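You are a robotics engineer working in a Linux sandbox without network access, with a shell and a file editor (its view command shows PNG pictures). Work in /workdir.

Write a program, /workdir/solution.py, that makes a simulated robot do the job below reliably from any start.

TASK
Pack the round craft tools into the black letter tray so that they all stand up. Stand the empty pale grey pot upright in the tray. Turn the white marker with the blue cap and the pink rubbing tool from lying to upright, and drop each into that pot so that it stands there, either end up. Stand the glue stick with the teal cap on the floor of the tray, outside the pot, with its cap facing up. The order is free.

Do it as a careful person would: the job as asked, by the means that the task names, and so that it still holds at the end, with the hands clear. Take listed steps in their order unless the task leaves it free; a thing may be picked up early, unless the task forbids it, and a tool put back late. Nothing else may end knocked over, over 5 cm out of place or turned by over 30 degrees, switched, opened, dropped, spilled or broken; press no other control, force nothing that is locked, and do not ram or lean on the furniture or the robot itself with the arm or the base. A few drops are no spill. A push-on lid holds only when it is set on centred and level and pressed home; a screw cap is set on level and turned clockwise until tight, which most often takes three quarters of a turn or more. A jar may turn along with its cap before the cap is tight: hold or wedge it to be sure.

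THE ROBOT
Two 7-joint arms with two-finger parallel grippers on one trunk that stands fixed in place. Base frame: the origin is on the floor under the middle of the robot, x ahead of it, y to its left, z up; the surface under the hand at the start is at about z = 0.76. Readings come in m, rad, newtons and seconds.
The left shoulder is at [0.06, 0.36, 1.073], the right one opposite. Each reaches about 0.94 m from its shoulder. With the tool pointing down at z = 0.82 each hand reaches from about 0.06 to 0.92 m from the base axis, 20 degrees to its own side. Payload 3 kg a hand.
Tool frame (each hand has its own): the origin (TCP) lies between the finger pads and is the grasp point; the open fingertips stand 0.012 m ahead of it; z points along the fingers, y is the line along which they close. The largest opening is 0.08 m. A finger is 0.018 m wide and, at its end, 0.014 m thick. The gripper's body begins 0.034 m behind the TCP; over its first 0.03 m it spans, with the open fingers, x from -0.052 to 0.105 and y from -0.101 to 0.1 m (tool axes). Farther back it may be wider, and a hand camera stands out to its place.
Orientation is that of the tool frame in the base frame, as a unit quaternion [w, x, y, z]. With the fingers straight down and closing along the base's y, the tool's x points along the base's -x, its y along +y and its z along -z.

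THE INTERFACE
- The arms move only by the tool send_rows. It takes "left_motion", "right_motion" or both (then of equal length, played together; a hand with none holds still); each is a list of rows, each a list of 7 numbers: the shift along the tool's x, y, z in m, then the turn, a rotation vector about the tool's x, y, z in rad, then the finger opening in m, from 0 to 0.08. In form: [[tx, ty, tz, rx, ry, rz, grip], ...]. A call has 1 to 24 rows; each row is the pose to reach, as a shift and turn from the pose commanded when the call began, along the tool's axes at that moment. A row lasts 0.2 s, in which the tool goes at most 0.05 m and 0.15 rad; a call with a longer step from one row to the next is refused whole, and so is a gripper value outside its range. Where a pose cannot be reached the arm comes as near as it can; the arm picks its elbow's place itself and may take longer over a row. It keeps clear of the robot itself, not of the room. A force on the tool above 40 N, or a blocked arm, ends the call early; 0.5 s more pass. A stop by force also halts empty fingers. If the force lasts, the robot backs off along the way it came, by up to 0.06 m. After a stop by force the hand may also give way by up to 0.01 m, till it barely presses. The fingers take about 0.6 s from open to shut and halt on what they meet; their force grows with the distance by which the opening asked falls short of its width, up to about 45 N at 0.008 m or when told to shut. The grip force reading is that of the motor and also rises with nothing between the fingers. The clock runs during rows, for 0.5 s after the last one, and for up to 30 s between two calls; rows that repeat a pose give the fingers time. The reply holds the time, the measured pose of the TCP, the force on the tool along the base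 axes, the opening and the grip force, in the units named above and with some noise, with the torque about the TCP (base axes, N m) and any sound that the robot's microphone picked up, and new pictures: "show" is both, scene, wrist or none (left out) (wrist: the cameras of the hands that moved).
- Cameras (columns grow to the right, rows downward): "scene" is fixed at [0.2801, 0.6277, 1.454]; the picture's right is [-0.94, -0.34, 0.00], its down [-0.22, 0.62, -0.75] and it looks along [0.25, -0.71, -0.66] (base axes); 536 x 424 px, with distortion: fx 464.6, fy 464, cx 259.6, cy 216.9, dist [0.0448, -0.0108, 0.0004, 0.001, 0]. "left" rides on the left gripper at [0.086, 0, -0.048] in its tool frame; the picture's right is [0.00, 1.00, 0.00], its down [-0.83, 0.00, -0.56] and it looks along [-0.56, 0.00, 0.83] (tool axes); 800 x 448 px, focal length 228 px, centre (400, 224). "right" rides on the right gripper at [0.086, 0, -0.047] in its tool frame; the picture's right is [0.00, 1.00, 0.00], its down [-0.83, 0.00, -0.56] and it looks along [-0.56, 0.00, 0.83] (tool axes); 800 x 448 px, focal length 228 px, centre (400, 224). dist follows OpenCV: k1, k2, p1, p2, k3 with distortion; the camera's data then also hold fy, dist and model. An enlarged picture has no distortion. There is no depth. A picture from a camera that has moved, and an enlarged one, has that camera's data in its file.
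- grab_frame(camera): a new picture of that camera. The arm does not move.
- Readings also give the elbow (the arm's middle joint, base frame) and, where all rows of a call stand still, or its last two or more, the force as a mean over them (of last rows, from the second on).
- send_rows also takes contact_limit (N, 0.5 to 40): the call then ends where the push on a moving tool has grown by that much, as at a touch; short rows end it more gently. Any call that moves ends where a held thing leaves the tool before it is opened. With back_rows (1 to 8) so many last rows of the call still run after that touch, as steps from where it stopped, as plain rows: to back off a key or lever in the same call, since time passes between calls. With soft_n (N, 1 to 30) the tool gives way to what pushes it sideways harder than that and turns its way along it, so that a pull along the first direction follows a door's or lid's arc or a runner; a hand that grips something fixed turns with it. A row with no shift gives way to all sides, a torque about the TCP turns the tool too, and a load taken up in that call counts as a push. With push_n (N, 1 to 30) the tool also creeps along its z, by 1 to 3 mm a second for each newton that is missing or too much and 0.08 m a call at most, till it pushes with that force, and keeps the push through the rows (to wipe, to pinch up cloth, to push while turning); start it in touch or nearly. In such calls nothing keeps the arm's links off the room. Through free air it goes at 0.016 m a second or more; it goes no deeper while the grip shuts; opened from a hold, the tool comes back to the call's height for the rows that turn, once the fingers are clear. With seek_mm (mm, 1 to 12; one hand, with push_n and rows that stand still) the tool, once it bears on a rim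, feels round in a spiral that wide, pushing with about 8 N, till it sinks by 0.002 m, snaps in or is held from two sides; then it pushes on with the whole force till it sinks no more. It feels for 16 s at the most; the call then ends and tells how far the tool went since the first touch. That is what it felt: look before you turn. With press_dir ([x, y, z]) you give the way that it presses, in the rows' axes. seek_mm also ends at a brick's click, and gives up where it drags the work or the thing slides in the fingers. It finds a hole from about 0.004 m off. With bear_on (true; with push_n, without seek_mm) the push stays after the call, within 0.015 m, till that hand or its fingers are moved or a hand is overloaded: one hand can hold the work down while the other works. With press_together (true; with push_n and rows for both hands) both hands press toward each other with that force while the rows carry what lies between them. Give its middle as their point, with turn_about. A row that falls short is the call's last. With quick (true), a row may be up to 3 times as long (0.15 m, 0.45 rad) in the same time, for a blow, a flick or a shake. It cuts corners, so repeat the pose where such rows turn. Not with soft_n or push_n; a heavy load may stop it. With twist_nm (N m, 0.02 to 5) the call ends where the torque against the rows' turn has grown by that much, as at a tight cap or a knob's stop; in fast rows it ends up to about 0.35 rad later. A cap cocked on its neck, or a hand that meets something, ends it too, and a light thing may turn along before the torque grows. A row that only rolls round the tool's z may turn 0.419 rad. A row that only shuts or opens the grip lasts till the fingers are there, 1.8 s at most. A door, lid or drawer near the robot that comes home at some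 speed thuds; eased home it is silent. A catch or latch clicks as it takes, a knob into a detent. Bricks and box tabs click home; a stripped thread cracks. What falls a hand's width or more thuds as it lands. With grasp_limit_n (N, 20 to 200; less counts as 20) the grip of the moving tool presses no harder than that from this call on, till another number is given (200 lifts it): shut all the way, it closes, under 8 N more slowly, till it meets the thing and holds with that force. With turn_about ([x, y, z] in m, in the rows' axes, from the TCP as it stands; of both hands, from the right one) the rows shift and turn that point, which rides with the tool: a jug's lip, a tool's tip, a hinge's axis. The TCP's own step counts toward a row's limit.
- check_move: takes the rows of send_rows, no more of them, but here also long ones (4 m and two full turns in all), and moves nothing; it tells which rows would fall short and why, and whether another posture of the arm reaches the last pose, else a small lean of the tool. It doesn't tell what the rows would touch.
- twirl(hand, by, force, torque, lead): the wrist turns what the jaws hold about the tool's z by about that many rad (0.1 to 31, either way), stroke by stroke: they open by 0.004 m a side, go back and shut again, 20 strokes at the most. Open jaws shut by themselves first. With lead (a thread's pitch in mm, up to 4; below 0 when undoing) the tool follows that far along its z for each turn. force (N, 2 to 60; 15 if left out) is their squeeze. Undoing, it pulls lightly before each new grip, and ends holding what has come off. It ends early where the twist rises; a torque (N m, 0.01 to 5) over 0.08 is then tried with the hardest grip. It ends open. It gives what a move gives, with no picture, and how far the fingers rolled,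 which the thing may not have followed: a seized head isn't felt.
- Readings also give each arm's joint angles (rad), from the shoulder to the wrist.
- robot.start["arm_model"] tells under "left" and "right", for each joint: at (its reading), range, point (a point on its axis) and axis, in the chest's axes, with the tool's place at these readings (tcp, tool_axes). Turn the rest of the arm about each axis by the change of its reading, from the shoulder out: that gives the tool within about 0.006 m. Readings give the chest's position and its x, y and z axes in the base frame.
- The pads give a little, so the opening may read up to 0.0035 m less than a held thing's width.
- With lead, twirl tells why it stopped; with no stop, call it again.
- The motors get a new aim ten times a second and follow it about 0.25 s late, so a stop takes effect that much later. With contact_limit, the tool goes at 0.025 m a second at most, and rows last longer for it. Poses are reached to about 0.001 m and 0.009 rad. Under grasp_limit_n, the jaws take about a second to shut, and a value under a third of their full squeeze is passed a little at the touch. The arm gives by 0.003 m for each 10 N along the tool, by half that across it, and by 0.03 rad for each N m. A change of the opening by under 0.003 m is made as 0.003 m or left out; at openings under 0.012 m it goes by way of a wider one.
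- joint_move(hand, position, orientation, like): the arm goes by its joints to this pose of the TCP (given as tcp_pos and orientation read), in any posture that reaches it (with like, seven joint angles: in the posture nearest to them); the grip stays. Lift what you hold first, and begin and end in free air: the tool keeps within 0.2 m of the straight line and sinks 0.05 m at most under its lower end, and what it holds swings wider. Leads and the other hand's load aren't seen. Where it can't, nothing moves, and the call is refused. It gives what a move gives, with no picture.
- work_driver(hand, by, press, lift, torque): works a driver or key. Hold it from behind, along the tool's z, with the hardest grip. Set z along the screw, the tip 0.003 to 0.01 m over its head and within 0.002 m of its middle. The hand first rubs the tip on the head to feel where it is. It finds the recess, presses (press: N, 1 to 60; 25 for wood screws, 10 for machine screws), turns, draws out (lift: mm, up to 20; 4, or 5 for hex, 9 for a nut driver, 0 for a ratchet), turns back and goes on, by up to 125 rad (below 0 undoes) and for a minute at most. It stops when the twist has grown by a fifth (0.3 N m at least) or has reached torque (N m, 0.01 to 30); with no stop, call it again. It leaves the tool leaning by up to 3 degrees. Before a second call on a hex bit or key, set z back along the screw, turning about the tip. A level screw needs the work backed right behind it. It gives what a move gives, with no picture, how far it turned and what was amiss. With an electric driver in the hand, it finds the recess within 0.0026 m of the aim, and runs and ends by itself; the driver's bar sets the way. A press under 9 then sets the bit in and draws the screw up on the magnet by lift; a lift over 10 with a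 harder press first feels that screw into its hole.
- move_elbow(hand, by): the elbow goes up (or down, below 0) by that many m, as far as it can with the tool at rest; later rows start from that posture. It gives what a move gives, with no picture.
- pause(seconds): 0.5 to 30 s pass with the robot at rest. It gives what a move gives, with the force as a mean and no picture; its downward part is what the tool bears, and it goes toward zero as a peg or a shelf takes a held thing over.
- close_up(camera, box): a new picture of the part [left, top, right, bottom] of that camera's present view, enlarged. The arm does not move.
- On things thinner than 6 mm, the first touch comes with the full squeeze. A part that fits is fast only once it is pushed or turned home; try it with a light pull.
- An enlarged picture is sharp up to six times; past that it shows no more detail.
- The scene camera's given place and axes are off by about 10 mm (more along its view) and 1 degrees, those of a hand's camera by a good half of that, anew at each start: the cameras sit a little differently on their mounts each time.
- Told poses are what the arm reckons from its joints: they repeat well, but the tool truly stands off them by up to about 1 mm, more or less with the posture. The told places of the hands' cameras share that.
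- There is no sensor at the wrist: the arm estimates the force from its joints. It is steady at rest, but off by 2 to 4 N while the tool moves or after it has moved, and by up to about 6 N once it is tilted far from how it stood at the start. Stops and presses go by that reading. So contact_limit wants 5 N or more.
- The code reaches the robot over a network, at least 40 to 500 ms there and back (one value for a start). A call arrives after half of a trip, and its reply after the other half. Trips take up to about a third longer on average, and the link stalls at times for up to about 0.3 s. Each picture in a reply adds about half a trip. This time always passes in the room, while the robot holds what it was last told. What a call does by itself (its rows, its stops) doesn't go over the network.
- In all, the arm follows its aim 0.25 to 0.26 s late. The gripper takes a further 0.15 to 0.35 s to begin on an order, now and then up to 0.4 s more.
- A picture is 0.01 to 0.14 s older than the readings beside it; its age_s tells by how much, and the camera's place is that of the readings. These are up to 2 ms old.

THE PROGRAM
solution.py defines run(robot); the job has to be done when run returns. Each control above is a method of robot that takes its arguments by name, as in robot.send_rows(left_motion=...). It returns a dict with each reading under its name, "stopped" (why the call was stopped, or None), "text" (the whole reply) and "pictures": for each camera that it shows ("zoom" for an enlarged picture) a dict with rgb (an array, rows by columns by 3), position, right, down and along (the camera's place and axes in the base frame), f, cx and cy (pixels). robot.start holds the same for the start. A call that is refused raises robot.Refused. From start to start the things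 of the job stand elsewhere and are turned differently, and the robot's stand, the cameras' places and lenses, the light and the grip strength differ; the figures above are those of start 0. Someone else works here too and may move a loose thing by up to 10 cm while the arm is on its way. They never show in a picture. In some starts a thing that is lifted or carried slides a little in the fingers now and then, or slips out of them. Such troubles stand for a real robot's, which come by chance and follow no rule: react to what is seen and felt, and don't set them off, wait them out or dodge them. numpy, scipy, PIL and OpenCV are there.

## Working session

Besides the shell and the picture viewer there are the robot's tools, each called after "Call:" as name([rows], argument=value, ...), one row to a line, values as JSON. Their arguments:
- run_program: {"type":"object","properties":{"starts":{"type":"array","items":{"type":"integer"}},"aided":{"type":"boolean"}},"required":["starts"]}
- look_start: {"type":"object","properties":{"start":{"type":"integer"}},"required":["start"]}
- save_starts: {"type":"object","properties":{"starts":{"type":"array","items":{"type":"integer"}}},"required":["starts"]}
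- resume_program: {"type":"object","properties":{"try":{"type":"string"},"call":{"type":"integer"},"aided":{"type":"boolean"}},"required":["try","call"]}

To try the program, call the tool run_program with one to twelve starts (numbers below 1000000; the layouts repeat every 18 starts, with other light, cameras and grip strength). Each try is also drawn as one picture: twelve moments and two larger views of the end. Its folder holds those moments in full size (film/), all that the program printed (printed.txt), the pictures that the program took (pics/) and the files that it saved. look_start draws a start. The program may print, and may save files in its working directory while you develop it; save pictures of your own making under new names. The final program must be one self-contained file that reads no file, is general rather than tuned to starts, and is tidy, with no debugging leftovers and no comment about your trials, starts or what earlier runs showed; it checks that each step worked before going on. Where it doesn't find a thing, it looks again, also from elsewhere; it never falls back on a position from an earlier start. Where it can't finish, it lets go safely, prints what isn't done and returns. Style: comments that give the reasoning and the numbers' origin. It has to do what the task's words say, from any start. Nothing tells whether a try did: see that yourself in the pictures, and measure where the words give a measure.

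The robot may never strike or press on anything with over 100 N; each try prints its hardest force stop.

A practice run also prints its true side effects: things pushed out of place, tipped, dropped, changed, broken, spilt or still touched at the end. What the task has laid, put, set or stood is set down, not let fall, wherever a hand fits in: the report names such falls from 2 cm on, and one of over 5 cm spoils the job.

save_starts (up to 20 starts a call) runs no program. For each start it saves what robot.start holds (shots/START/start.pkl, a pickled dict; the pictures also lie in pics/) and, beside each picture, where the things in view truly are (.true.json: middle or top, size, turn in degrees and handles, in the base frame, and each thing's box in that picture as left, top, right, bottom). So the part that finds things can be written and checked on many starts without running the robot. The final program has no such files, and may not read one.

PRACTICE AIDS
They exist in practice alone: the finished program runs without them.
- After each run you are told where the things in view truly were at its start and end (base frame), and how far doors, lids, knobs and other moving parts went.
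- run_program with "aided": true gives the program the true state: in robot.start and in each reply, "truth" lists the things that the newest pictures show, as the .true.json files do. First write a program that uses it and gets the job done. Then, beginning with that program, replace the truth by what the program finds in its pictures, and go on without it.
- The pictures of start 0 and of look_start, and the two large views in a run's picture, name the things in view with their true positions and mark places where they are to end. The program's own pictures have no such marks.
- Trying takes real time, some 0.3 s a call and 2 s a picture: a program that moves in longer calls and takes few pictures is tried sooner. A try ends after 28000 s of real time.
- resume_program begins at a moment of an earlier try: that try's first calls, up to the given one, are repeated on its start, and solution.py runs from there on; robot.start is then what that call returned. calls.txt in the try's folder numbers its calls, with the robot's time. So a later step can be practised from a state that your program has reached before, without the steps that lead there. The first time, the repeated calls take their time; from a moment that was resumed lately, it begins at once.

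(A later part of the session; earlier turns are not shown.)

```bash
cd /workdir && cat src/10_head.py src/60_plan.py
```

```text
"""Pack the round craft tools into the letter tray so that they all stand up.

Each hand first looks at the table from five sides, which calibrates its camera and finds the
tray and the four things. Then one thing after the other is found afresh, gripped, carried low,
measured in the hand, set down and checked. Every step starts from what is seen at that moment,
so a thing that was moved, slid or fell is simply dealt with again where it now is.

Lengths are in metres and angles in radians. A tool pose is [x, y, z, yaw, pitch, roll]: with
all angles zero the fingers point down and the camera looks ahead; pitch lifts the camera's side.
"""
from dataclasses import dataclass
from functools import cached_property
from itertools import combinations, product

import cv2
import numpy as np
from scipy.optimize import least_squares
from scipy.spatial import cKDTree
from scipy.spatial.transform import Rotation

TABLE = 0.76                       # height of the work surface, from the robot's description
UP = np.array([0.0, 0.0, 1.0])
LEVEL = np.array([1.0, 1.0, 0.0])  # multiplying by it drops a vector's height
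FINGERS_DOWN = np.diag([-1.0, 1.0, -1.0])
CAMERA_ON_TOOL = np.array([0.086, 0.0, -0.048])
RANDOM = np.random.default_rng(0)


# ---------------------------------------------------------------------------------- geometry

def norm(v):
    return np.linalg.norm(v, axis=-1)


def unit(v):
    return v / (norm(v)[..., None] + 1e-12)


def dot(a, b):
    return (a * b).sum(-1)


def heading(angle):
    return np.stack([np.cos(angle), np.sin(angle), np.zeros_like(angle)], -1)


def bearing(v):
    return np.arctan2(v[..., 1], v[..., 0])


def wrap(angle):
    return (angle + np.pi) % (2 * np.pi) - np.pi


def full_turn(count):
    return np.arange(count) * 2 * np.pi / count


def interpolate(at, marks, rows):
    return np.column_stack([np.interp(at, marks, column) for column in rows.T])


def across(axis):
    """Two unit vectors square to an axis and to each other; the first is level."""
    side = heading(bearing(axis) + np.pi / 2)
    return side, np.cross(axis, side)


def tool_axes(pose):
    return Rotation.from_euler('ZYX', pose[..., 3:]).as_matrix() @ FINGERS_DOWN


def tool_angles(axes):
    m = axes @ FINGERS_DOWN
    return np.stack([np.arctan2(m[..., 1, 0], m[..., 0, 0]), -np.arcsin(np.clip(m[..., 2, 0], -1, 1)),
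                     np.arctan2(m[..., 2, 1], m[..., 2, 2])], -1)


def carried(points, poses):
    """Where points of the tool frame are at each of many poses."""
    return poses[:, None, :3] + points @ tool_axes(poses).transpose(0, 2, 1)


def camera_pose(place, yaw, pitch):
    """The tool pose that brings the hand camera to a place."""
    pose = np.array([*place, yaw, pitch, 0.0])
    pose[:3] -= tool_axes(pose) @ CAMERA_ON_TOOL
    return pose


def shifted(pose, shift):
    return pose + np.concatenate([shift, np.zeros_like(shift)], -1)


def turn_between(one, other):
    """An upper bound on the angle between two poses."""
    change = other - one
    return norm(change[..., 3:5]) + np.abs(change[..., 5])


# ----------------------------------------------------------------------------------- planning
# Grips and places are chosen by cost. The weights only rank possible choices: a joint near its
# limit costs 1, and so does a hand that all but touches something.

PAD_REACH, PAD_HALF = 0.012, 0.009  # a pad's extent ahead of the TCP, and to either side

# How a rod may be held in the pot: its foot's offset from the middle, toward its lean and square to
# that, and the lean. At 0.175 rad it is sure to tip that way, and has not far to go to the rim. The
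# foot is never behind the middle, from where it would fall right across the pot and skid down.
STANCES = [(0.002, 0.0, 0.175), (0.0, 0.0, 0.175), (0.002, 0.008, 0.175), (0.002, -0.008, 0.175),
           (0.0, 0.016, 0.175), (0.0, -0.016, 0.175), (0.0, 0.020, 0.07), (0.0, -0.020, 0.07)]
YAW_STEP = np.radians(15)

# How far from its foot a thing is best gripped. The marker and the rubbing tool then reach the
# pot's floor with the hand over the rim; the glue stick's cap stays clear of the palm.
GRIP_AT = {POT: 0.081, RUBBER: 0.082, MARKER: 0.113, GLUE: 0.082}


def grip_width(kind):
    """What the opening reads on a thing; flat pads on the pot's curved wall read 1.5 mm more."""
    return POT_WALL + 0.0015 if kind is POT else 2 * kind.radius


def release_opening(kind):
    """Wide enough to rise without brushing the thing; the glue stick topples at a mere touch. With
    the short rubbing tool the fingertips are down in the pot, where there is little room."""
    return grip_width(kind) + {RUBBER: 0.008, MARKER: 0.013}.get(kind, 0.024)


def way_in(thing):
    """Where the fingers come down, from the grip. They get into a lying pot only from the front."""
    return thing.axis * (0.028 if thing.kind is POT and thing.lies else 0.0)


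def hand_room(poses, opening, points, boxes=slice(None)):
    """The distance from the hand to the nearest of the points, for many poses; 0.05 m at most."""
    boxes = hand_boxes(opening)[boxes].astype(np.float32)
    room = np.full(len(poses), 0.05)
    for i, (pose, axes) in enumerate(zip(poses, tool_axes(poses))):
        local = ((points - pose[:3]) @ axes).astype(np.float32)
        local = local[((local > boxes.min((0, 1)) - 0.03) & (local < boxes.max((0, 1)) + 0.03)).all(1), None]
        if len(local):
            room[i] = min(0.05, norm(np.maximum(np.maximum(boxes[:, 0] - local, local - boxes[:, 1]), 0)).min())
    return room


def tightness(room, least=0.002, ample=0.03):
    return np.where(room > least, ramp(room, ample, 0.0) ** 2, np.inf)


def with_undersides(points):
    """Obstacles for a hand that comes from above, which can't get below an overhang."""
    lower = np.vstack([points - UP * drop for drop in (0.0, 0.02, 0.04)])
    lower = lower[lower[:, 2] >= TABLE]
    return lower[np.unique(np.round(lower / [0.004, 0.004, 0.008]), axis=0, return_index=True)[1]]


@dataclass
class Hold:
    """A way to grip a thing, and how the thing then sits in the tool frame."""
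    pose: np.ndarray
    opening: float
    held: Thing
    cost: float


def grip_styles(thing, awkward):
    """Where and how a thing may be gripped, as (slope, distance from the foot, cost). The fingers close
    across its axis and point toward its foot, at `slope` degrees to it. With 53 a lying rod is picked
    at 37 degrees of pitch and stood up at -53, and the camera clears the table both times."""
    kind, usual = thing.kind, GRIP_AT[thing.kind]
    if kind is POT and thing.tilt < 0.4:  # too wide, so its wall is pinched; higher up if it holds a rod
        return [(0, usual, 0.0), (0, kind.length - 0.003, 0.5)]
    if kind is POT:  # lying, only its very rim can be
        return [(slope, kind.length - depth, 30 * (0.009 - depth))
                for slope in (0, 40, 46, 53) for depth in (0.009, 0.006, 0.003)]
    return [(slope, usual - back, cost + 15 * back)
            for slope, cost in [(0, 0.0), (53, 0.05), (45, 0.2)] + awkward * [(70, 0.3), (90, 0.3)]
            for back in [0.0] + awkward * [0.012, 0.03, 0.05, 0.07] if slope or not back]


def holds(thing, awkward):
    """Ways to grip a thing. The awkward ones are for a thing that fell into a tight place: anywhere
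    along it, from either end, with the hand rolled or the fingers barely open."""
    kind, length = thing.kind, thing.kind.length
    side, up = across(thing.axis)
    ends = [1, -1] if kind is MARKER or (awkward and kind is not POT) else [1]
    walls = np.array([1, -1]) * (POT.radius - POT_WALL / 2) if kind is POT else [0]
    found = []
    for (slope, reach, cost), spin, end in product(grip_styles(thing, awkward), full_turn(36), ends):
        slope, top, inward = np.radians(slope), end * thing.axis, np.sin(spin) * side - np.cos(spin) * up
        x, z = -np.sin(slope) * top - np.cos(slope) * inward, np.sin(slope) * inward - np.cos(slope) * top
        y = np.cross(z, x)
        yaw, pitch, roll = tool_angles(np.column_stack([x, y, z]))
        along = length / 2 + end * (reach - length / 2)
        if not -0.95 < pitch < 0.9 or abs(roll) > (0.55 if awkward else 0.15) or (kind is RUBBER and along < 0.045):
            continue
        for wall, spare in product(walls, [0.012, 0.004] if awkward else [0.012]):
            opening = round(grip_width(kind) + 2 * spare, 3)
            # On a lying rod the fingertips stop 1 mm short of its underside, but go 6 mm below its axis.
            tips = PAD_REACH * abs(z[2]) + PAD_HALF * abs(x[2]) + (opening / 2 + 0.014) * abs(y[2])
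            height = max(0.0, thing.lies * (tips - max(kind.radius - 0.001, 0.006)))
            bite = PAD_REACH * np.sin(slope) + PAD_HALF * np.cos(slope) - height * norm(top * LEVEL)
            if bite > (0.0015 if awkward else 0.004):
                pose = np.r_[thing.at(along) + wall * y + height * UP, yaw, pitch, roll]
                held = thing.into(pose)
                held.middle[1] = -wall  # the closing fingers centre it
                own_cost = cost + abs(roll) + 40 * (0.012 - spare) + ramp(bite, 0.004, 0.0)
                found.append(Hold(pose, opening, held, own_cost))
    return found


def foot_first(held):
    """A held thing with the end that points away from the hand taken for its foot."""
    return Thing(held.kind, held.middle, -np.sign(held.axis[0] + held.axis[2]) * held.axis)


def poses_holding(held, along, places, lean):
    """Tool poses, at every yaw, that bring a point of a held thing's axis to each of the places,
    with the axis leaning from upright by `lean`, away from the hand."""
    x, y, z = FINGERS_DOWN @ held.axis
    yaws = YAW_STEP * np.arange(-16, 17)
    poses = np.zeros((len(places), len(yaws), 6))
    poses[..., 3], poses[..., 4] = yaws, lean - np.arctan2(x, z)
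    poses[..., 5] = np.arctan2(y, z) if z > 0.9 else 0.0
    poses = poses.reshape(-1, 6)
    poses[:, :3] = np.repeat(places, len(yaws), axis=0) - tool_axes(poses) @ held.at(along)
    return poses, np.repeat(np.arange(len(places)), len(yaws))


def spread_out(points, costs, count, apart):
    """The indices of the cheapest points that lie some way apart."""
    chosen = []
    while len(chosen) < count and np.isfinite(costs).any():
        chosen.append(costs.argmin())
        costs = np.where(norm(points - points[chosen[-1]]) > apart, costs, np.inf)
    return np.array(chosen, int)


def is_in_pot(thing, pot):
    """Whether a thing stands on the floor of the upright pot. Its foot is fitted to about 0.01 m."""
    return (pot.tilt < 0.15 and norm((thing.middle - pot.middle) * LEVEL) < POT.radius
            and thing.ends[:, 2].min() < pot.at(0.02)[2] and not thing.lies)


class Planner:
    """Plans the moving of one thing among the others as they now stand."""

    def __init__(self, kind, things, arms, table, failed):
        self.kind, self.arms, self.table, self.failed = kind, arms, table, failed
        self.thing, self.tray, self.pot = things[kind], things[TRAY], things.get(POT)
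        self.others = [thing for thing in things.values() if thing.kind is not kind]
        self.fixed = np.vstack([thing.surface() for thing in self.others])
        self.obstacles = with_undersides(self.fixed)
        self.heights = table.heights(self.fixed)
        if self.pot in self.others:  # its mouth is no free space to pass through
            mouth = norm((table.GRID - self.pot.middle) * LEVEL) < POT.radius
            self.heights[mouth] = self.heights[mouth].clip(self.pot.ends[:, 2].max())
        self.to_others = table.distance_to(self.heights > TABLE + 0.002)
        # How bad it would be to lose the thing over each cell, bare table being 1: beside something
        # tall it has to go high, in the tray it is hard to pick up, near the edge it may roll off.
        to_tall = table.distance_to(self.heights > TABLE + 0.03) - kind.radius
        outside = depth_in_tray(self.tray, table.GRID) < 0
        self.risk = (3 - 2 * outside + 5 * ramp(to_tall, 0.05, 0.015) + 1.5 * ramp(table.to_clutter, 0.03, 0.0)
                     + outside * (6 * ramp(table.to_edge, 0.1, 0.03) + 50 * (table.to_edge == 0)))

    def pose_costs(self, poses, opening):
        """For each arm, what it costs to have the hand at each pose."""
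        body = np.vstack([box_points(box, 0.03) for box in hand_boxes(0.0)[6:]])
        body = carried(body, poses)
        height = body[..., 2] - TABLE
        over_clutter = (self.table.to_clutter[self.table.cells(body)] == 0) * ramp(height, 0.045, 0.02)
        cost = tightness(height.min(1) - TRAY_FLOOR, ample=0.015) + 0.5 * over_clutter.max(1)
        cost += tightness(hand_room(poses, opening, self.obstacles))
        failures = sum(ramp(norm((poses - pose)[:, :3]) + 0.05 * turn_between(pose, poses), 0.03, 0.01)
                       for pose in self.failed)
        cost += np.where(failures < 2, failures, np.inf)
        costs, possible = np.full((len(self.arms), len(poses)), np.inf), np.isfinite(cost)
        for row, arm in zip(costs, self.arms if possible.any() else []):
            _, strain, balls = arm.solve(poses[possible])
            room = np.minimum(cKDTree(self.fixed).query(balls)[0], balls[..., 2] - TABLE) - BALL_RADII
            stretch = 0.02 * np.abs(poses[possible, 3]) + 0.3 * norm((poses[possible, :3] - arm.shoulder) * LEVEL)
            row[possible] = cost[possible] + np.where(strain < 2, strain, np.inf) + tightness(room.min(1)) + stretch
        return costs

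    def routes(self, end):
        """The bends of two-legged ways to a place, and their risks."""
        start = self.thing.middle
        bends = (start + end) / 2 * LEVEL + table_grid((-0.24, 0.25), (-0.24, 0.25), 0.03, 0.0).reshape(-1, 3)
        share, risk = np.linspace(0, 1, 30)[:, None, None], 0
        for point in (start * LEVEL, end * LEVEL):
            risk = risk + self.risk[self.table.cells(point + share * (bends - point))].mean(0) * norm(bends - point)
        return bends, risk

    def best_spots(self, spots, costs, count, apart):
        """A few of the cheapest spots, counting the risk of the way there."""
        few = spread_out(spots, costs, 60, 0.65 * apart)
        spots, costs = spots[few], costs[few] + [self.routes(spot)[1].min() for spot in spots[few]]
        few = spread_out(spots, costs, count, apart)
        return spots[few], costs[few]

    @cached_property
    def tray_spots(self):
        """Free places on the tray's floor. Not over the table's edge, where the tray might tip, and
        with room about them: 0.02 m for the pot, more for the hand beside the glue stick."""
        inside = depth_in_tray(self.tray, self.table.GRID) > 0
        ample = 0.03 if self.kind is POT else 0.08
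        costs = 2 * tightness(self.to_others[inside] - self.kind.radius, 0.018, ample)
        costs += 2 * ramp(self.table.to_edge[inside], 0.07, 0.0)
        return self.best_spots(self.table.GRID[inside] + TRAY_FLOOR * UP, costs, 10, 0.028)

    @cached_property
    def table_spots(self):
        """Free places on the bare table; by choice in reach of both arms, with room all round."""
        to_bounds = np.minimum(self.table.to_clutter, self.table.to_edge)
        free = (to_bounds > 0.04) & (self.to_others > 0.08) & (depth_in_tray(self.tray, self.table.GRID) < 0)
        room, spots = np.minimum(self.to_others - 0.09, to_bounds)[free], self.table.GRID[free]
        remote = ramp(np.abs(spots[:, 1]), 0.15, 0.45) + 6 * ramp(norm(spots * LEVEL), 0.65, 0.95)
        return self.best_spots(spots, 3 * ramp(room, 0.11, 0.0) + remote, 8, 0.06)

    def pot_poses(self, held):
        """Poses that hold a rod in the pot, and their costs. It is let go 4 mm over the floor, or as much
        higher as the fingers need: in the middle the TCP fits 5 mm below the rim, to the side less."""
        held, pot = foot_first(held), self.pot
        gripped_at = self.kind.length / 2 - held.middle @ held.axis
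        poses, costs = [], []
        for ahead, aside, lean in STANCES:
            height = max(POT_WALL + 0.004, POT.length - 0.005 + abs(aside) - gripped_at)
            centred = poses_holding(held, 0.0, pot.at(height)[None], lean)[0]
            yaws = centred[:, 3]
            poses += list(shifted(centred, ahead * heading(yaws) + aside * heading(yaws + np.pi / 2)))
            costs += [20 * (abs(aside) - ahead + height) if height < 0.035 else np.inf] * len(centred)
        poses = np.array(poses)
        spine = carried(held.at(np.linspace(0, min(gripped_at, POT.length - 0.008), 9)), poses)
        to_wall = POT.radius - POT_WALL - self.kind.radius - norm((spine - pot.middle) * LEVEL).max(1)
        costs = costs + 0.5 * tightness(to_wall, 0.002, 0.012)
        for other in self.others:  # the foot has to get down past the other rod
            if other.kind in RODS and pierces(other, pot):
                way_down = spine[:, :1] + np.linspace(0, 0.12, 9)[:, None] * UP
                gap = cKDTree(other.surface()).query(np.hstack([spine, way_down]))[0].min(1) - self.kind.radius
                costs += 2 * ramp(gap, 0.008, -0.004)
        return poses, costs

    def tray_poses(self, held):
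        """Poses that stand a held thing in the tray, and their costs."""
        spots, costs = self.tray_spots
        poses, spot = poses_holding(held, 0.0, spots, 0.0)
        return poses, costs[spot]

    def resting_poses(self, held):
        """Poses that lay or stand a held thing on the table spots. With them, each one's spot and
        attitude: 0 to 23 for the direction in which the thing lies, 24 if it stands."""
        spots, kind = self.table_spots[0], self.kind
        lying, spot = poses_holding(foot_first(held), kind.length / 2, spots + kind.radius * UP, np.pi / 2)
        attitude = np.round(bearing(tool_axes(lying) @ held.axis) / YAW_STEP).astype(int) % 24
        if kind in RODS:
            return lying, (spot, attitude)
        standing = poses_holding(held, 0.0, spots, 0.0)[0]
        return np.vstack([lying, standing]), (np.tile(spot, 2), np.r_[attitude, np.full_like(spot, 24)])

    @cached_property
    def aside_costs(self):
        """What each spot and attitude costs, with the packing from there by whichever arm can do it."""
        costs = np.full((len(self.table_spots[0]), 25), 10.0)  # as if for a place from which none can
        lying, standing = (holds(Thing(self.kind, np.zeros(3), axis), awkward=False) for axis in (np.eye(3)[0], UP))
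        for hold in [hold for hold in lying if hold.cost < 0.1] + standing[:1]:
            poses, rests = self.resting_poses(hold.held)
            onward = self.pose_costs(poses, hold.opening) + self.places(hold.held, True)[1].min(1, keepdims=True)
            np.minimum.at(costs, rests, np.where(np.abs(poses[:, 4]) < 0.9, onward.min(0) + hold.cost, np.inf))
        costs[:, :24] += 1  # what lies may roll
        return costs + self.table_spots[1][:, None]

    def places(self, held, final):
        """Poses at which to let a held thing go, and what each costs each arm."""
        if not final:
            poses, rests = self.resting_poses(held)
            costs = self.aside_costs[rests]
        else:
            poses, costs = self.pot_poses(held) if self.kind in RODS else self.tray_poses(held)
        fit = np.isfinite(costs) & (np.abs(poses[:, 4]) < 1.05)  # steeper, the wrist would come down to the table
        if not fit.any():
            return np.zeros((1, 6)), np.full((len(self.arms), 1), np.inf)
        return poses[fit], costs[fit] + self.pose_costs(poses[fit], release_opening(self.kind))

    def grips(self, thing, awkward):
        """The possible grips as (cost, arm, hold), the cheapest first."""
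        ways = [Hold(hold.pose + turn * np.eye(6)[3], hold.opening, hold.held, hold.cost)
                for hold in holds(thing, awkward) for turn in (-2 * np.pi, 0, 2 * np.pi)
                if abs(hold.pose[3] + turn) < 4.6]  # about as far as the wrist turns
        found = []
        for opening in {hold.opening for hold in ways}:
            alike = [hold for hold in ways if hold.opening == opening]
            poses = np.array([hold.pose for hold in alike])
            costs = self.pose_costs(poses, opening) + [hold.cost for hold in alike]
            if way_in(thing).any():
                costs += self.pose_costs(shifted(poses, way_in(thing)), opening)
            # The palm has to clear the thing itself, and the closing fingers must pinch nothing else.
            costs += tightness(hand_room(poses, opening, thing.surface(), slice(6, None)), ample=0.008)
            costs += tightness(hand_room(poses, grip_width(self.kind), self.fixed, slice(6)), ample=0.004)
            found += [(costs[a, h], self.arms[a], alike[h]) for a, h in np.argwhere(np.isfinite(costs))]
        return sorted(found, key=lambda grip: grip[0])

    def choose(self, final):
        """The best (arm, hold, final) for taking the thing to its final place, or aside; or None."""
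        lowest, best, known = np.inf, None, {}
        for cost, arm, hold in self.grips(self.thing, awkward=not final):
            if cost >= lowest:
                break
            seat = (*np.round(hold.held.middle / 0.008), *np.round(hold.held.axis / 0.05))
            if seat not in known:  # grips that hold the thing alike share their places
                known[seat] = self.places(hold.held, final)
            poses, costs = known[seat]
            cost += (costs[self.arms.index(arm)] + 0.05 * np.abs(poses[:, 3] - hold.pose[3])).min()
            if cost < lowest:
                lowest, best = cost, (arm, hold, final)
        return best

    def nudge_worth(self, shift):
        """What it is worth to move the lying thing: the room it gains, and more if a grip then fits."""
        thing, kind = self.thing, self.kind
        to_drop = np.where(depth_in_tray(self.tray, self.table.GRID) < 0, self.table.to_edge, np.inf)
        free = np.minimum(self.to_others, to_drop).clip(max=0.11)  # half the hand's length is all it takes
        spine, probe = thing.at(np.linspace(0, kind.length, 7)), max(norm(shift), 0.02)  # spans several cells
        before, after = (free[self.table.cells(spine + step * unit(shift))] for step in (0, probe))
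        if not thing.lies or after.min() < min(kind.radius, before.min()) - 0.006:
            return 0.0
        slope = (after - before).mean() / probe
        freed = all(self.grips(Thing(kind, thing.middle + shift + error * unit(shift), thing.axis), awkward=True)
                    for error in (-0.003, 0.003))
        return norm(shift) * slope * (slope > 0.25) + 0.05 * freed

    def nudge(self):
        """For a lying thing that no grip gets at: (arm, pose, stroke, on top) with which the shut
        fingertips move it toward free space; or None. They push it from behind or, with no room for
        that, roll it from on top. It then goes half as far as they do, back along their ends, so
        that stroke is short; only the rubbing tool, which can't roll, is dragged all the way."""
        thing, kind = self.thing, self.kind
        # Each style: how far behind the axis and how high over it the tips start, the gain, the stroke.
        styles = [(kind.radius + PAD_HALF + 0.004, 0.005 - min(kind.radius, 0.012), gain, gain + 0.004)
                  for gain in (0.02, 0.04, 0.06)]
        if kind is RUBBER:
            styles += [(behind, kind.radius + 0.002, 0.03 + behind, 0.035) for behind in (-0.006, -0.002, 0.002)]
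        else:
            styles += [(gain - PAD_HALF + 0.001, kind.radius + 0.002, gain, 2 * gain)
                       for gain in (0.002, 0.005, 0.008, 0.011, 0.014)]
        ways = []
        for (behind, height, gain, stroke), way in product(styles, across(thing.axis)[0] * [[1], [-1]]):
            worth, on_top = self.nudge_worth(gain * way), height > kind.radius
            dragging = on_top and kind is RUBBER
            pitches = 0.3 * (np.arange(-1, 2) if on_top and not dragging else np.arange(-3, 4))
            shares = (0.4, 0.55, 0.7, 0.85) if worth else ()
            for share, turn, pitch in product(shares, np.pi * np.arange(-2, 3), pitches):
                pose = np.r_[thing.at(share * kind.length) - behind * way + height * UP, bearing(way) + turn, pitch, 0]
                axes = tool_axes(pose)
                edge = -np.sign(axes[2, 0].round(6)) * PAD_HALF * axes[:, 0]  # of pitched tips, the lower one
                pose[:3] -= PAD_REACH * axes[:, 2] + edge * (1 if dragging else UP)
                cost = abs(pitch) + abs(share - 0.55) + 2 * dragging - 2 * np.log(worth)  # a drag often slips off
                ways.append((cost, pose, stroke * way, on_top))
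        if not ways:
            return None
        own_costs, poses, strokes, on_top = (np.array(column) for column in zip(*ways))
        costs = own_costs + np.mean([self.pose_costs(shifted(poses, share * strokes), 0.0)
                                     for share in (0.0, 0.5, 1.0)], axis=0)
        arm, best = np.unravel_index(costs.argmin(), costs.shape)
        return (self.arms[arm], poses[best], strokes[best], on_top[best]) if np.isfinite(costs.min()) else None

    def low_path(self, first, last, held, bend, timing):
        """Poses that take a held thing from one pose by a bend to over another, as low as what lies
        below allows, so that a slip does little harm: 0.03 m over the table, 0.025 m over anything else.
        `timing` tells when the yaw changes, and when the pitch; both are done 0.08 m before the end."""
        hand = np.vstack([box_points(box, 0.02) for box in hand_boxes(grip_width(self.kind))])
        load = np.vstack([hand, held.surface(0.012)])
        heights = cv2.dilate(self.heights, cv2.getStructuringElement(cv2.MORPH_ELLIPSE, (7, 7)))
        heights = np.maximum(heights, TABLE + 0.005 + 0.01 * (self.table.to_clutter < 0.015))
        corners = np.array([held.out_of(first).middle, bend, held.out_of(last).middle]) * LEVEL
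        marks = np.r_[0, np.cumsum(norm(np.diff(corners, axis=0)) + 1e-6)]
        gone, turned = np.linspace(0, marks[-1], 120), max(marks[-1] - 0.08, marks[-1] / 2)
        spans = {'early': (0, min(0.1, turned)), 'evenly': (0, turned), 'late': (max(0, turned - 0.1), turned)}
        yawed, pitched = (ramp(gone, *spans[when]) for when in timing)
        path = np.c_[np.zeros((len(gone), 3)), first[3:] + np.c_[yawed, pitched, pitched] * (last - first)[3:]]
        path[:, :3] = interpolate(gone, marks, corners) - tool_axes(path) @ held.middle * LEVEL
        points = carried(load, path)
        needed = (heights[self.table.cells(points)] + 0.025 - points[..., 2]).max(1)
        # Rows of 0.02 m are slow enough that a dropped thing doesn't roll far.
        rows = np.r_[0, np.cumsum(np.maximum(norm(np.diff(path[:, :3], axis=0)) / 0.02,
                                             turn_between(path[:-1], path[1:]) / 0.11) + 1e-6)]
        path[:, 2] = (needed - 0.025 * np.maximum(np.abs(rows - rows[:, None]) - 0.5, 0)).max(1)
        return interpolate(np.linspace(0, rows[-1], int(rows[-1]) + 2), rows, path)

    def carry_path(self, arm, held, goal):
        """The way to over `goal` with the least risk and strain. By choice, what lies stays lying until near."""
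        bends, risks = self.routes(held.out_of(goal).middle)
        yawing, pitching = {'evenly': 0, 'late': 0.02, 'early': 0.02}, {'late': 0, 'evenly': 0.1, 'early': 0.12}
        options = [(risks[i] + yawing[timing[0]] + pitching[timing[1]], i, timing)
                   for i in spread_out(bends, risks, 8, 0.07) for timing in product(yawing, pitching)]
        lowest, best = np.inf, None
        for cost, i, timing in sorted(options):
            if cost < lowest - 0.05:
                path = self.low_path(arm.pose, goal, held, bends[i], timing)
                cost += 0.5 * arm.solve(path[::2])[1].mean()
                if cost < lowest:
                    lowest, best = cost, path
        return best
```

```bash
cd /workdir && cat src/70_job.py
```

```text
# ------------------------------------------------------------------------------------ the job

# The pot comes first; the short rod before the long one, which would be in the hand's way; the
# glue stick last, so that nothing is carried past it once it stands.
ORDER = (POT, RUBBER, MARKER, GLUE)
MOST_TRIES = 20  # for each thing: enough for many slips, with a nudge or a fresh grip after each
FRUITLESS = 5    # what a step that finds neither the thing nor a way to it counts in addition

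# Where the right hand's camera looks from (x, y, z, yaw, pitch); the left one's are mirrored.
# They cover the work area, and their wide range of yaw separates the mount's six errors.
SURVEY = np.array([(0.42, -0.25, 1.16, 0.0, 0.3), (0.68, 0.05, 1.07, -1.1, 0.2), (0.55, -0.15, 1.06, 0.2, -0.2),
                   (0.74, -0.33, 1.07, 1.6, 0.2), (0.82, -0.12, 1.09, 3.1, 0.55)])

# Things in plain sight score 0.5 to 0.8, half hidden ones 0.45; the best decoys, the teal glue gun
# and the blue tape, reach 0.35. One picture alone gives two thirds as much. A place from which the
# thing is gone scores under 0.1.
PLAIN_SIGHT, FOUND, FOUND_IN_ONE, GLIMPSED = 0.5, 0.42, 0.27, 0.17


class Job:
    """What is known of the table, and the steps that change it."""

    def __init__(self, robot):
        self.robot = robot
        self.arms = [Arm(robot, 'right'), Arm(robot, 'left')]
        self.things, self.table = {}, None
        self.last_seen = {}  # where things were before they went missing
        self.held = None     # the thing in a hand, in that hand's frame
        self.failed = []     # poses at which a hand had no success, such as by an unseen obstacle
        self.urgent = None   # a thing for whose sake others have been cleared away
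        self.fallen = set()  # things that slipped, and have not been set down by hand since
        self.doubted = set()  # things that were put aside because the tray seemed gone
        self.tries = dict.fromkeys(ORDER, 0)
        self.stuck = dict.fromkeys(ORDER, 0)  # how often there was no grip for each thing

    def take(self, arm):
        """Make way for one arm."""
        for other in self.arms:
            if other is not arm:
                other.park()
        return arm

    # ------------------------------------------------------------------------------- looking

    def blockers(self, kind):
        return [self.things[k] for k in (TRAY, POT) if k in self.things and kind not in (k, TRAY)]

    def identify(self, kind, views):
        """Find a thing in the views, or else forget where it was."""
        expected = self.things.pop(kind, None)
        if expected:
            self.last_seen[kind] = expected.middle
        found = search(kind, views, self.blockers(kind), expected)
        if found and found.score > FOUND and (kind in (TRAY, POT) or sightings(found, views) >= 2):
            self.things[kind] = found
        # Of a rod in the pot little but the top end shows, so a free fit may well pierce the pot's wall.
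        pot = self.things.get(POT)
        if kind in RODS and pot and pot.tilt < 0.4 and (kind not in self.things or pierces(found, pot)):
            inside = search_pot(kind, views, pot)
            if inside.score > (0.7 * found.score if kind in self.things else GLIMPSED) and sightings(inside, views):
                self.things[kind] = inside

    def sweep(self, arm, scatter):
        """Pictures of the whole work area, from places scattered about the usual ones."""
        self.take(arm).grip(0.08)
        views = []
        for x, y, z, yaw, pitch in SURVEY + scatter * RANDOM.uniform(-1, 1, SURVEY.shape) * [1, 1, 0, 3, 0]:
            arm.swing(camera_pose((x, -arm.side * y, z), -arm.side * yaw, pitch))
            views.append(arm.look())
        return views

    def survey(self):
        """Calibrate both cameras, find everything and map the table."""
        for scatter in (0.0, 0.05, 0.08):
            sweeps = [(arm, self.sweep(arm, scatter)) for arm in self.arms[::-1]]
            if not all([calibrate(arm.camera, views) for arm, views in sweeps]):
                continue
            views = [view for _, views in sweeps for view in views]
            tray = search(TRAY, views)
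            if tray.score < PLAIN_SIGHT:
                views += self.look_around(tray.middle)
            for kind in (TRAY,) + ORDER:
                self.identify(kind, views)
            if TRAY in self.things:
                self.table = TableMap(views, list(self.things.values()))
                return True
        return False

    def viewpoints(self, place):
        """An arm, and four poses within its reach from which it sees a place: well apart, as nearly
        above it as that allows, and never quite the same ones. The middle of the picture's free part
        lies 0.35 rad ahead of the fingers' direction."""
        ring = heading(RANDOM.uniform(0, np.pi) + full_turn(7))
        offsets = np.vstack([np.zeros(3), 0.12 * ring, 0.21 * ring, 0.3 * ring]).repeat(3, axis=0)
        turns = np.resize([0.0, 1.2, -1.2], len(offsets))
        options = []
        for arm in self.arms:
            poses = np.array([camera_pose(place * LEVEL + offset + (TABLE + 0.3) * UP, yaw,
                                          0.35 + np.arctan(offset @ heading(yaw) / 0.3))
                              for offset, yaw in zip(offsets, bearing(place - arm.shoulder) + turns)])
            costs = 0.5 * arm.solve(poses)[1] + 5 * norm(offsets) + 0.15 * np.abs(turns) + (poses[:, 4] > 0.8)
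            four = spread_out(offsets, costs, 4, 0.11)
            options.append((costs[four].sum() + norm(place - arm.pose[:3]), arm, poses[four]))
        return min(options, key=lambda option: option[0])[1:]

    def look_around(self, place):
        """Four pictures of a place. On the way the fingers open, out of the camera's sight."""
        arm, poses = self.viewpoints(place)
        views = []
        for pose in poses:
            if not views or arm.move(pose):
                self.take(arm).swing(pose)
            views.append(arm.look())
            arm.opening = 0.08
        return views

    def is_shown(self, thing, place, views):
        """Whether the views of a place can tell if a thing is still there: it has to be near, and in
        sight in half of them. What stands in the pot shows only from nearly above."""
        kind, away = thing.kind, norm((thing.middle - place) * LEVEL)
        if kind in RODS and self.is_done(kind):
            return away < 0.08
        weight = evidence(kind, thing.middle, thing.axis, views, self.blockers(kind))[1]
        return away < 0.2 and weight[0] > len(views) / 2

    def inspect(self, place, kind=None):
        """Look at a place, and bring up to date all that is missing or shown there, and in any case
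        the thing `kind`."""
        views = self.look_around(place)
        self.follow_tray(views)
        for other in ORDER:
            if other is kind or other not in self.things or self.is_shown(self.things[other], place, views):
                self.identify(other, views)

    def follow_tray(self, views):
        """Notice if the tray was moved. A slightly better fit is only glare or a cut-off view."""
        tray = self.things[TRAY]
        agreement, weight = evidence(TRAY, tray.middle, tray.axis, views, ())
        if weight[0] < 1 or agreement[0] > 0.5 * weight[0]:  # in its true place it agrees by 0.6 to 0.7
            return
        middles = tray.middle + RANDOM.uniform(-0.12, 0.12, (3000, 3)) * LEVEL
        axes = heading(bearing(tray.axis) + RANDOM.normal(0, 0.3, 3000))
        now = refine(TRAY, middles, axes, lambda m, a: score(TRAY, m, a, views, ()), ON_A_LEVEL, 0.02, rounds=12)
        if now.score > max(FOUND, agreement[0] / (weight[0] + 0.5) + 0.1) and now.distance_to(tray) > 0.008:
            self.things[TRAY] = now
            self.doubted.clear()

    @staticmethod
    def recheck(thing, view, blockers, spread):
        """Where a thing is by one more picture: as it was if that shows little of it, None if it is gone."""
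        agreement, weight = evidence(thing.kind, thing.middle, thing.axis, [view], blockers)
        now = track(thing, [view], blockers, spread)
        if now.score > max(FOUND_IN_ONE, agreement[0] / (weight[0] + 0.5) + min(0.1, 5 * now.distance_to(thing))):
            return now
        return thing if agreement[0] > GLIMPSED * weight[0] or weight[0] < 0.3 else None

    def misses_tray(self, view, kind):
        """Whether the tray seems gone from under a held thing. Half hidden by that, it still scores 0.1
        to 0.4, and a place beside it about 0. Such a picture can mislead, so it is heeded only once."""
        tray = self.things[TRAY]
        if kind in self.doubted or score(TRAY, tray.middle, tray.axis, [view], ())[0] > 0.08:
            return False
        self.doubted.add(kind)
        return True

    def find(self, kind):
        """Look for a missing thing: in the pot and tray if it was near them, then all over the table."""
        last_seen = self.last_seen.get(kind, np.inf)
        places = [self.things[k].middle for k in (POT, TRAY) if k in self.things]
        for place in sorted(places, key=lambda place: norm(place - last_seen)):
            if kind not in self.things and norm(place - last_seen) < 0.3:
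                self.inspect(place)
        for arm in self.arms:
            if kind not in self.things:
                guess = search(kind, self.sweep(arm, 0.06), self.blockers(kind))
                if guess:
                    self.inspect(guess.middle)

    def is_done(self, kind):
        thing, pot = self.things.get(kind), self.things.get(POT)
        if not thing or TRAY not in self.things:
            return False
        if kind in RODS:
            return bool(pot) and is_in_pot(thing, pot)
        foot = thing.at(0.0)
        return (thing.tilt < 0.1 and depth_in_tray(self.things[TRAY], foot) > kind.radius and foot[2] < TABLE + 0.012
                and kind not in self.fallen and not (kind is GLUE and pot and is_in_pot(thing, pot)))

    # ------------------------------------------------------------------------------ handling

    def approach(self, arm, kind, pose, opening):
        """Close in on a thing from above, looking at it on the way. Gives the pose as corrected by the
        looks, or None if the thing isn't where it was or something is in the way."""
        if abs(self.take(arm).width - opening) > 0.003:
            arm.grip(opening)
        arm.opening = float(opening)
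        if arm.swing(shifted(pose, 0.11 * UP)):
            self.failed.append(pose)
            return None
        # Each look is followed by a step down: to where the tips are still over a standing thing,
        # then nearly all the way. The last look comes just before the fingers get there.
        for height, step, limit in [(0.04, 0.02, 10), (0.006, 0.005, 8), (0.0, 0.0015, 6)]:
            was = self.things[kind]
            now = self.recheck(was, arm.look(), self.blockers(kind), 0.006)
            if not now or norm(now.middle - was.middle) > 0.012:
                return None
            turn = wrap(bearing(now.axis) - bearing(was.axis)) * was.lies
            lever = Rotation.from_rotvec(turn * UP).apply(pose[:3] - was.middle)
            pose, self.things[kind] = np.r_[now.middle + lever, pose[3] + turn, pose[4:]], now
            over = shifted(pose, UP * (arm.pose[2] - pose[2]))
            if arm.move(over, shifted(pose, height * UP), step=step, contact_limit=limit):
                if arm.pose[2] > pose[2] + 0.005:
                    self.failed.append(pose)
                    return None
                arm.rise(0.0015)  # the tips touch the table: they must be free to move
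                break
        return pose

    def pick(self, arm, hold):
        """Grip a thing. Gives how it sits in the hand, or None if the fingers didn't get it."""
        kind = hold.held.kind
        entry = way_in(self.things[kind])
        pose = self.approach(arm, kind, shifted(hold.pose, entry), hold.opening)
        if pose is None:
            return None
        pose = shifted(pose, -entry)
        if entry.any():
            arm.stroke(-entry, pressing=False)
        # The pads give by up to 4 mm; a wall that is pinched along with the thing adds as much.
        if arm.grip(0.0) or not max(0.0025, grip_width(kind) - 0.005) < arm.width < grip_width(kind) + 0.003:
            self.failed.append(pose)
            arm.grip(hold.opening)
            return None
        missed_by = (pose - arm.pose)[:3] @ tool_axes(pose) * [1, 0, 1]
        return Thing(kind, hold.held.middle + missed_by, hold.held.axis)

    def holding(self, arm):
        """Fingers that have lost their thing close all the way."""
        return self.held is not None and bool(arm.width > 0.0025)

    def lower(self, arm, goal, hanging=False):
        """Lower the held thing until it rests or, if it is to be let go hanging, to the goal; tells
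        whether it got there. The force reading wanders by some newtons, so a touch well above the
        goal has to come twice to count."""
        over = shifted(goal, UP * (arm.pose[2] - goal[2]))
        arm.move(over, step=0.02)
        for limit, near_enough in [(5, 0.004), (8, 0.012)]:
            stopped = (arm.move(shifted(goal, 0.012 * UP), step=0.005, contact_limit=limit + 1)
                       or arm.move(shifted(goal, UP * (0.0 if hanging else -0.01)), step=0.0015, contact_limit=limit))
            if not self.holding(arm):
                return False
            if not stopped or arm.pose[2] < goal[2] + near_enough:
                return True
            arm.rise(0.005)
        self.failed.append(goal)
        arm.move(over, step=0.01)
        return False

    def deliver(self, arm, final):
        """Carry the held thing to its place, or aside, and lower it there; tells whether that
        worked. If it has slid on the way, or the pot under it was moved, the rest is planned anew."""
        kind = self.held.kind
        into_pot = final and kind in RODS
        for _ in range(4):
            if not self.holding(arm):
                break
            planner, held = self.carrier(arm), self.held
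            poses, costs = planner.places(held, final)
            costs = costs[self.arms.index(arm)] + 0.05 * np.abs(poses[:, 3] - arm.pose[3])
            if np.isinf(costs.min()):
                break
            goal = poses[costs.argmin()]
            if arm.move(*planner.carry_path(arm, held, goal), step=0.035):
                if self.holding(arm) and norm((goal - arm.pose)[:2]) < 0.06:  # the goal is at fault, not the way
                    self.failed.append(goal)
                continue
            view = arm.look()
            self.held = measure_in_hand(held, view, self.blockers(kind))
            change = self.held.distance_to(held)
            if into_pot:
                pot = self.recheck(self.things[POT], view, [self.held.out_of(arm.pose)], 0.05)
                if not pot:
                    break
                if pot.distance_to(self.things[POT]) > 0.008:
                    self.things[POT], change = pot, np.inf
            elif final and self.misses_tray(view, kind):
                break
            slide = tool_axes(goal) @ (self.held.middle - held.middle)
            if change < 0.008 and self.lower(arm, shifted(goal, -slide), hanging=into_pot):
                return True
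        return False

    def transfer(self, arm, hold, final):
        """Pick a thing up, set it down in its place or aside, and see how things stand then."""
        kind, balked = hold.held.kind, False
        self.held = self.pick(arm, hold)
        if self.held:
            source = arm.pose
            for rod in RODS:  # what stands in the pot goes along with it, and is found again afterwards
                if kind is POT and self.is_done(rod):
                    self.last_seen[rod] = self.things.pop(rod).middle
            arm.rise(0.03, step=0.01)
            if self.holding(arm):
                self.held = measure_in_hand(self.held, arm.look(), self.blockers(kind))
            placed = final and self.deliver(arm, True)
            balked = final and not placed and self.holding(arm)
            placed = placed or self.deliver(arm, False)
            if not placed and self.holding(arm):  # nowhere else will do: back where it came from
                arm.move(*self.carrier(arm).carry_path(arm, self.held, source), step=0.035)
                self.lower(arm, source)
            if placed and kind is self.urgent:
                self.urgent = None
            self.fallen = self.fallen - {kind} if self.holding(arm) else self.fallen | {kind}
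            self.things[kind], self.held = self.held.out_of(arm.pose), None
            arm.grip(release_opening(kind))
        clear = shifted(arm.pose, way_in(self.things[kind]))
        arm.move(clear, shifted(clear, 0.05 * UP), step=0.012)
        self.inspect(self.things[kind].middle, kind)
        if balked:  # the tray or the pot may not be where it was
            self.inspect(self.things[TRAY].middle)

    def planner(self, kind):
        return Planner(kind, self.things, self.arms, self.table, self.failed)

    def carrier(self, arm):
        """A planner for the held thing, from where the hand now has it."""
        self.things[self.held.kind] = self.held.out_of(arm.pose)
        return self.planner(self.held.kind)

    def nudge(self, kind):
        """Push or roll a thing toward the open; tells whether there was a way to try that."""
        thing, plan = self.things[kind], self.planner(kind).nudge()
        if not plan:
            return False
        arm, pose, stroke, on_top = plan
        if self.approach(arm, kind, pose, 0.0) is not None:
            arm.stroke(stroke, pressing=on_top)
        arm.rise(0.05, step=0.012)
        self.inspect(thing.middle + stroke / 2, kind)
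        if kind in self.things and (self.things[kind].middle - thing.middle) @ unit(stroke) < 0.003:
            self.failed += [pose, pose]
        return True

    def clear_beside(self, kind):
        """Put a thing's nearest neighbour aside; tells whether there was one that could be."""
        thing = self.things[kind]
        staying = [kind, TRAY] + [rod for rod in RODS if POT not in self.things or self.is_done(rod)]
        neighbours = [other for other in self.things.values() if other.kind not in staying]
        for other in sorted(neighbours, key=lambda other: norm(other.middle - thing.middle)):
            choice = norm(other.middle - thing.middle) < 0.2 and self.planner(other.kind).choose(final=False)
            if choice:
                self.urgent = kind
                self.transfer(*choice)
                return True
        return False

    def make_room(self, kind):
        """Free a thing that no grip gets at. Nudges disturb the least, so a few of them come first.
        Where nothing helps, as down in the pot, it may only have been seen wrongly."""
        self.stuck[kind] += 1
        remedies = [self.nudge, self.clear_beside][::1 if self.stuck[kind] % 4 else -1]
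        in_pot = kind in RODS and pierces(self.things[kind], self.things[POT])
        if in_pot or not any(remedy(kind) for remedy in remedies):
            self.tries[kind] += FRUITLESS
            self.inspect(self.things[kind].middle, kind)

    def prepare(self, kind):
        """For a thing that can't be packed as it is: look for it, or get it out to where it can be
        gripped properly."""
        self.tries[kind] += 1
        if kind not in self.things:
            self.find(kind)
            self.tries[kind] += 0 if kind in self.things else FRUITLESS
        elif choice := self.planner(kind).choose(final=False):
            self.transfer(*choice)
        else:
            self.make_room(kind)

    def advance(self, todo):
        """Do one step for the first thing. If it is hemmed in on the table, packing the next ones
        may free it, so they get their turn first."""
        first = todo[0]
        for kind in todo:
            if kind not in self.things:
                first = kind
                break
            if kind in RODS and POT in todo:
                continue
            planner, thing = self.planner(kind), self.things[kind]
            if choice := planner.choose(final=True):
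                self.tries[kind] += 1
                self.transfer(*choice)
                return
            if planner.grips(thing, awkward=False) or depth_in_tray(self.things[TRAY], thing.middle) > 0:
                first = kind
                break
        self.prepare(first)

    def todo(self):
        pot_stands = POT in self.things and self.things[POT].tilt < 0.1
        todo = [kind for kind in ORDER if not self.is_done(kind) and self.tries[kind] < MOST_TRIES
                and (pot_stands or kind not in RODS)]
        return [self.urgent] if self.urgent in todo else todo

    def pack(self):
        if not self.survey():
            return
        while self.todo():
            self.advance(self.todo())
            if not self.todo() and POT in self.things:  # a last look, into the pot
                self.inspect(self.things[POT].middle)

    def finish(self):
        """Set down whatever is still held, take the hands away and tell what is left undone."""
        for arm in self.arms:
            if arm.opening == 0 and self.holding(arm):
                arm.move(shifted(arm.pose, UP * (TABLE - arm.pose[2])), step=0.003, contact_limit=6)
                arm.grip(release_opening(self.held.kind))
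            arm.park()
        undone = [kind.name for kind in ORDER if not self.is_done(kind)]
        print('Not standing in place: ' + ', '.join(undone) + '.' if undone else 'All four things stand in the tray.')


def run(robot):
    job = Job(robot)
    try:
        job.pack()
    except robot.Refused as refusal:
        print('The robot refused a move:', refusal)
    job.finish()
```

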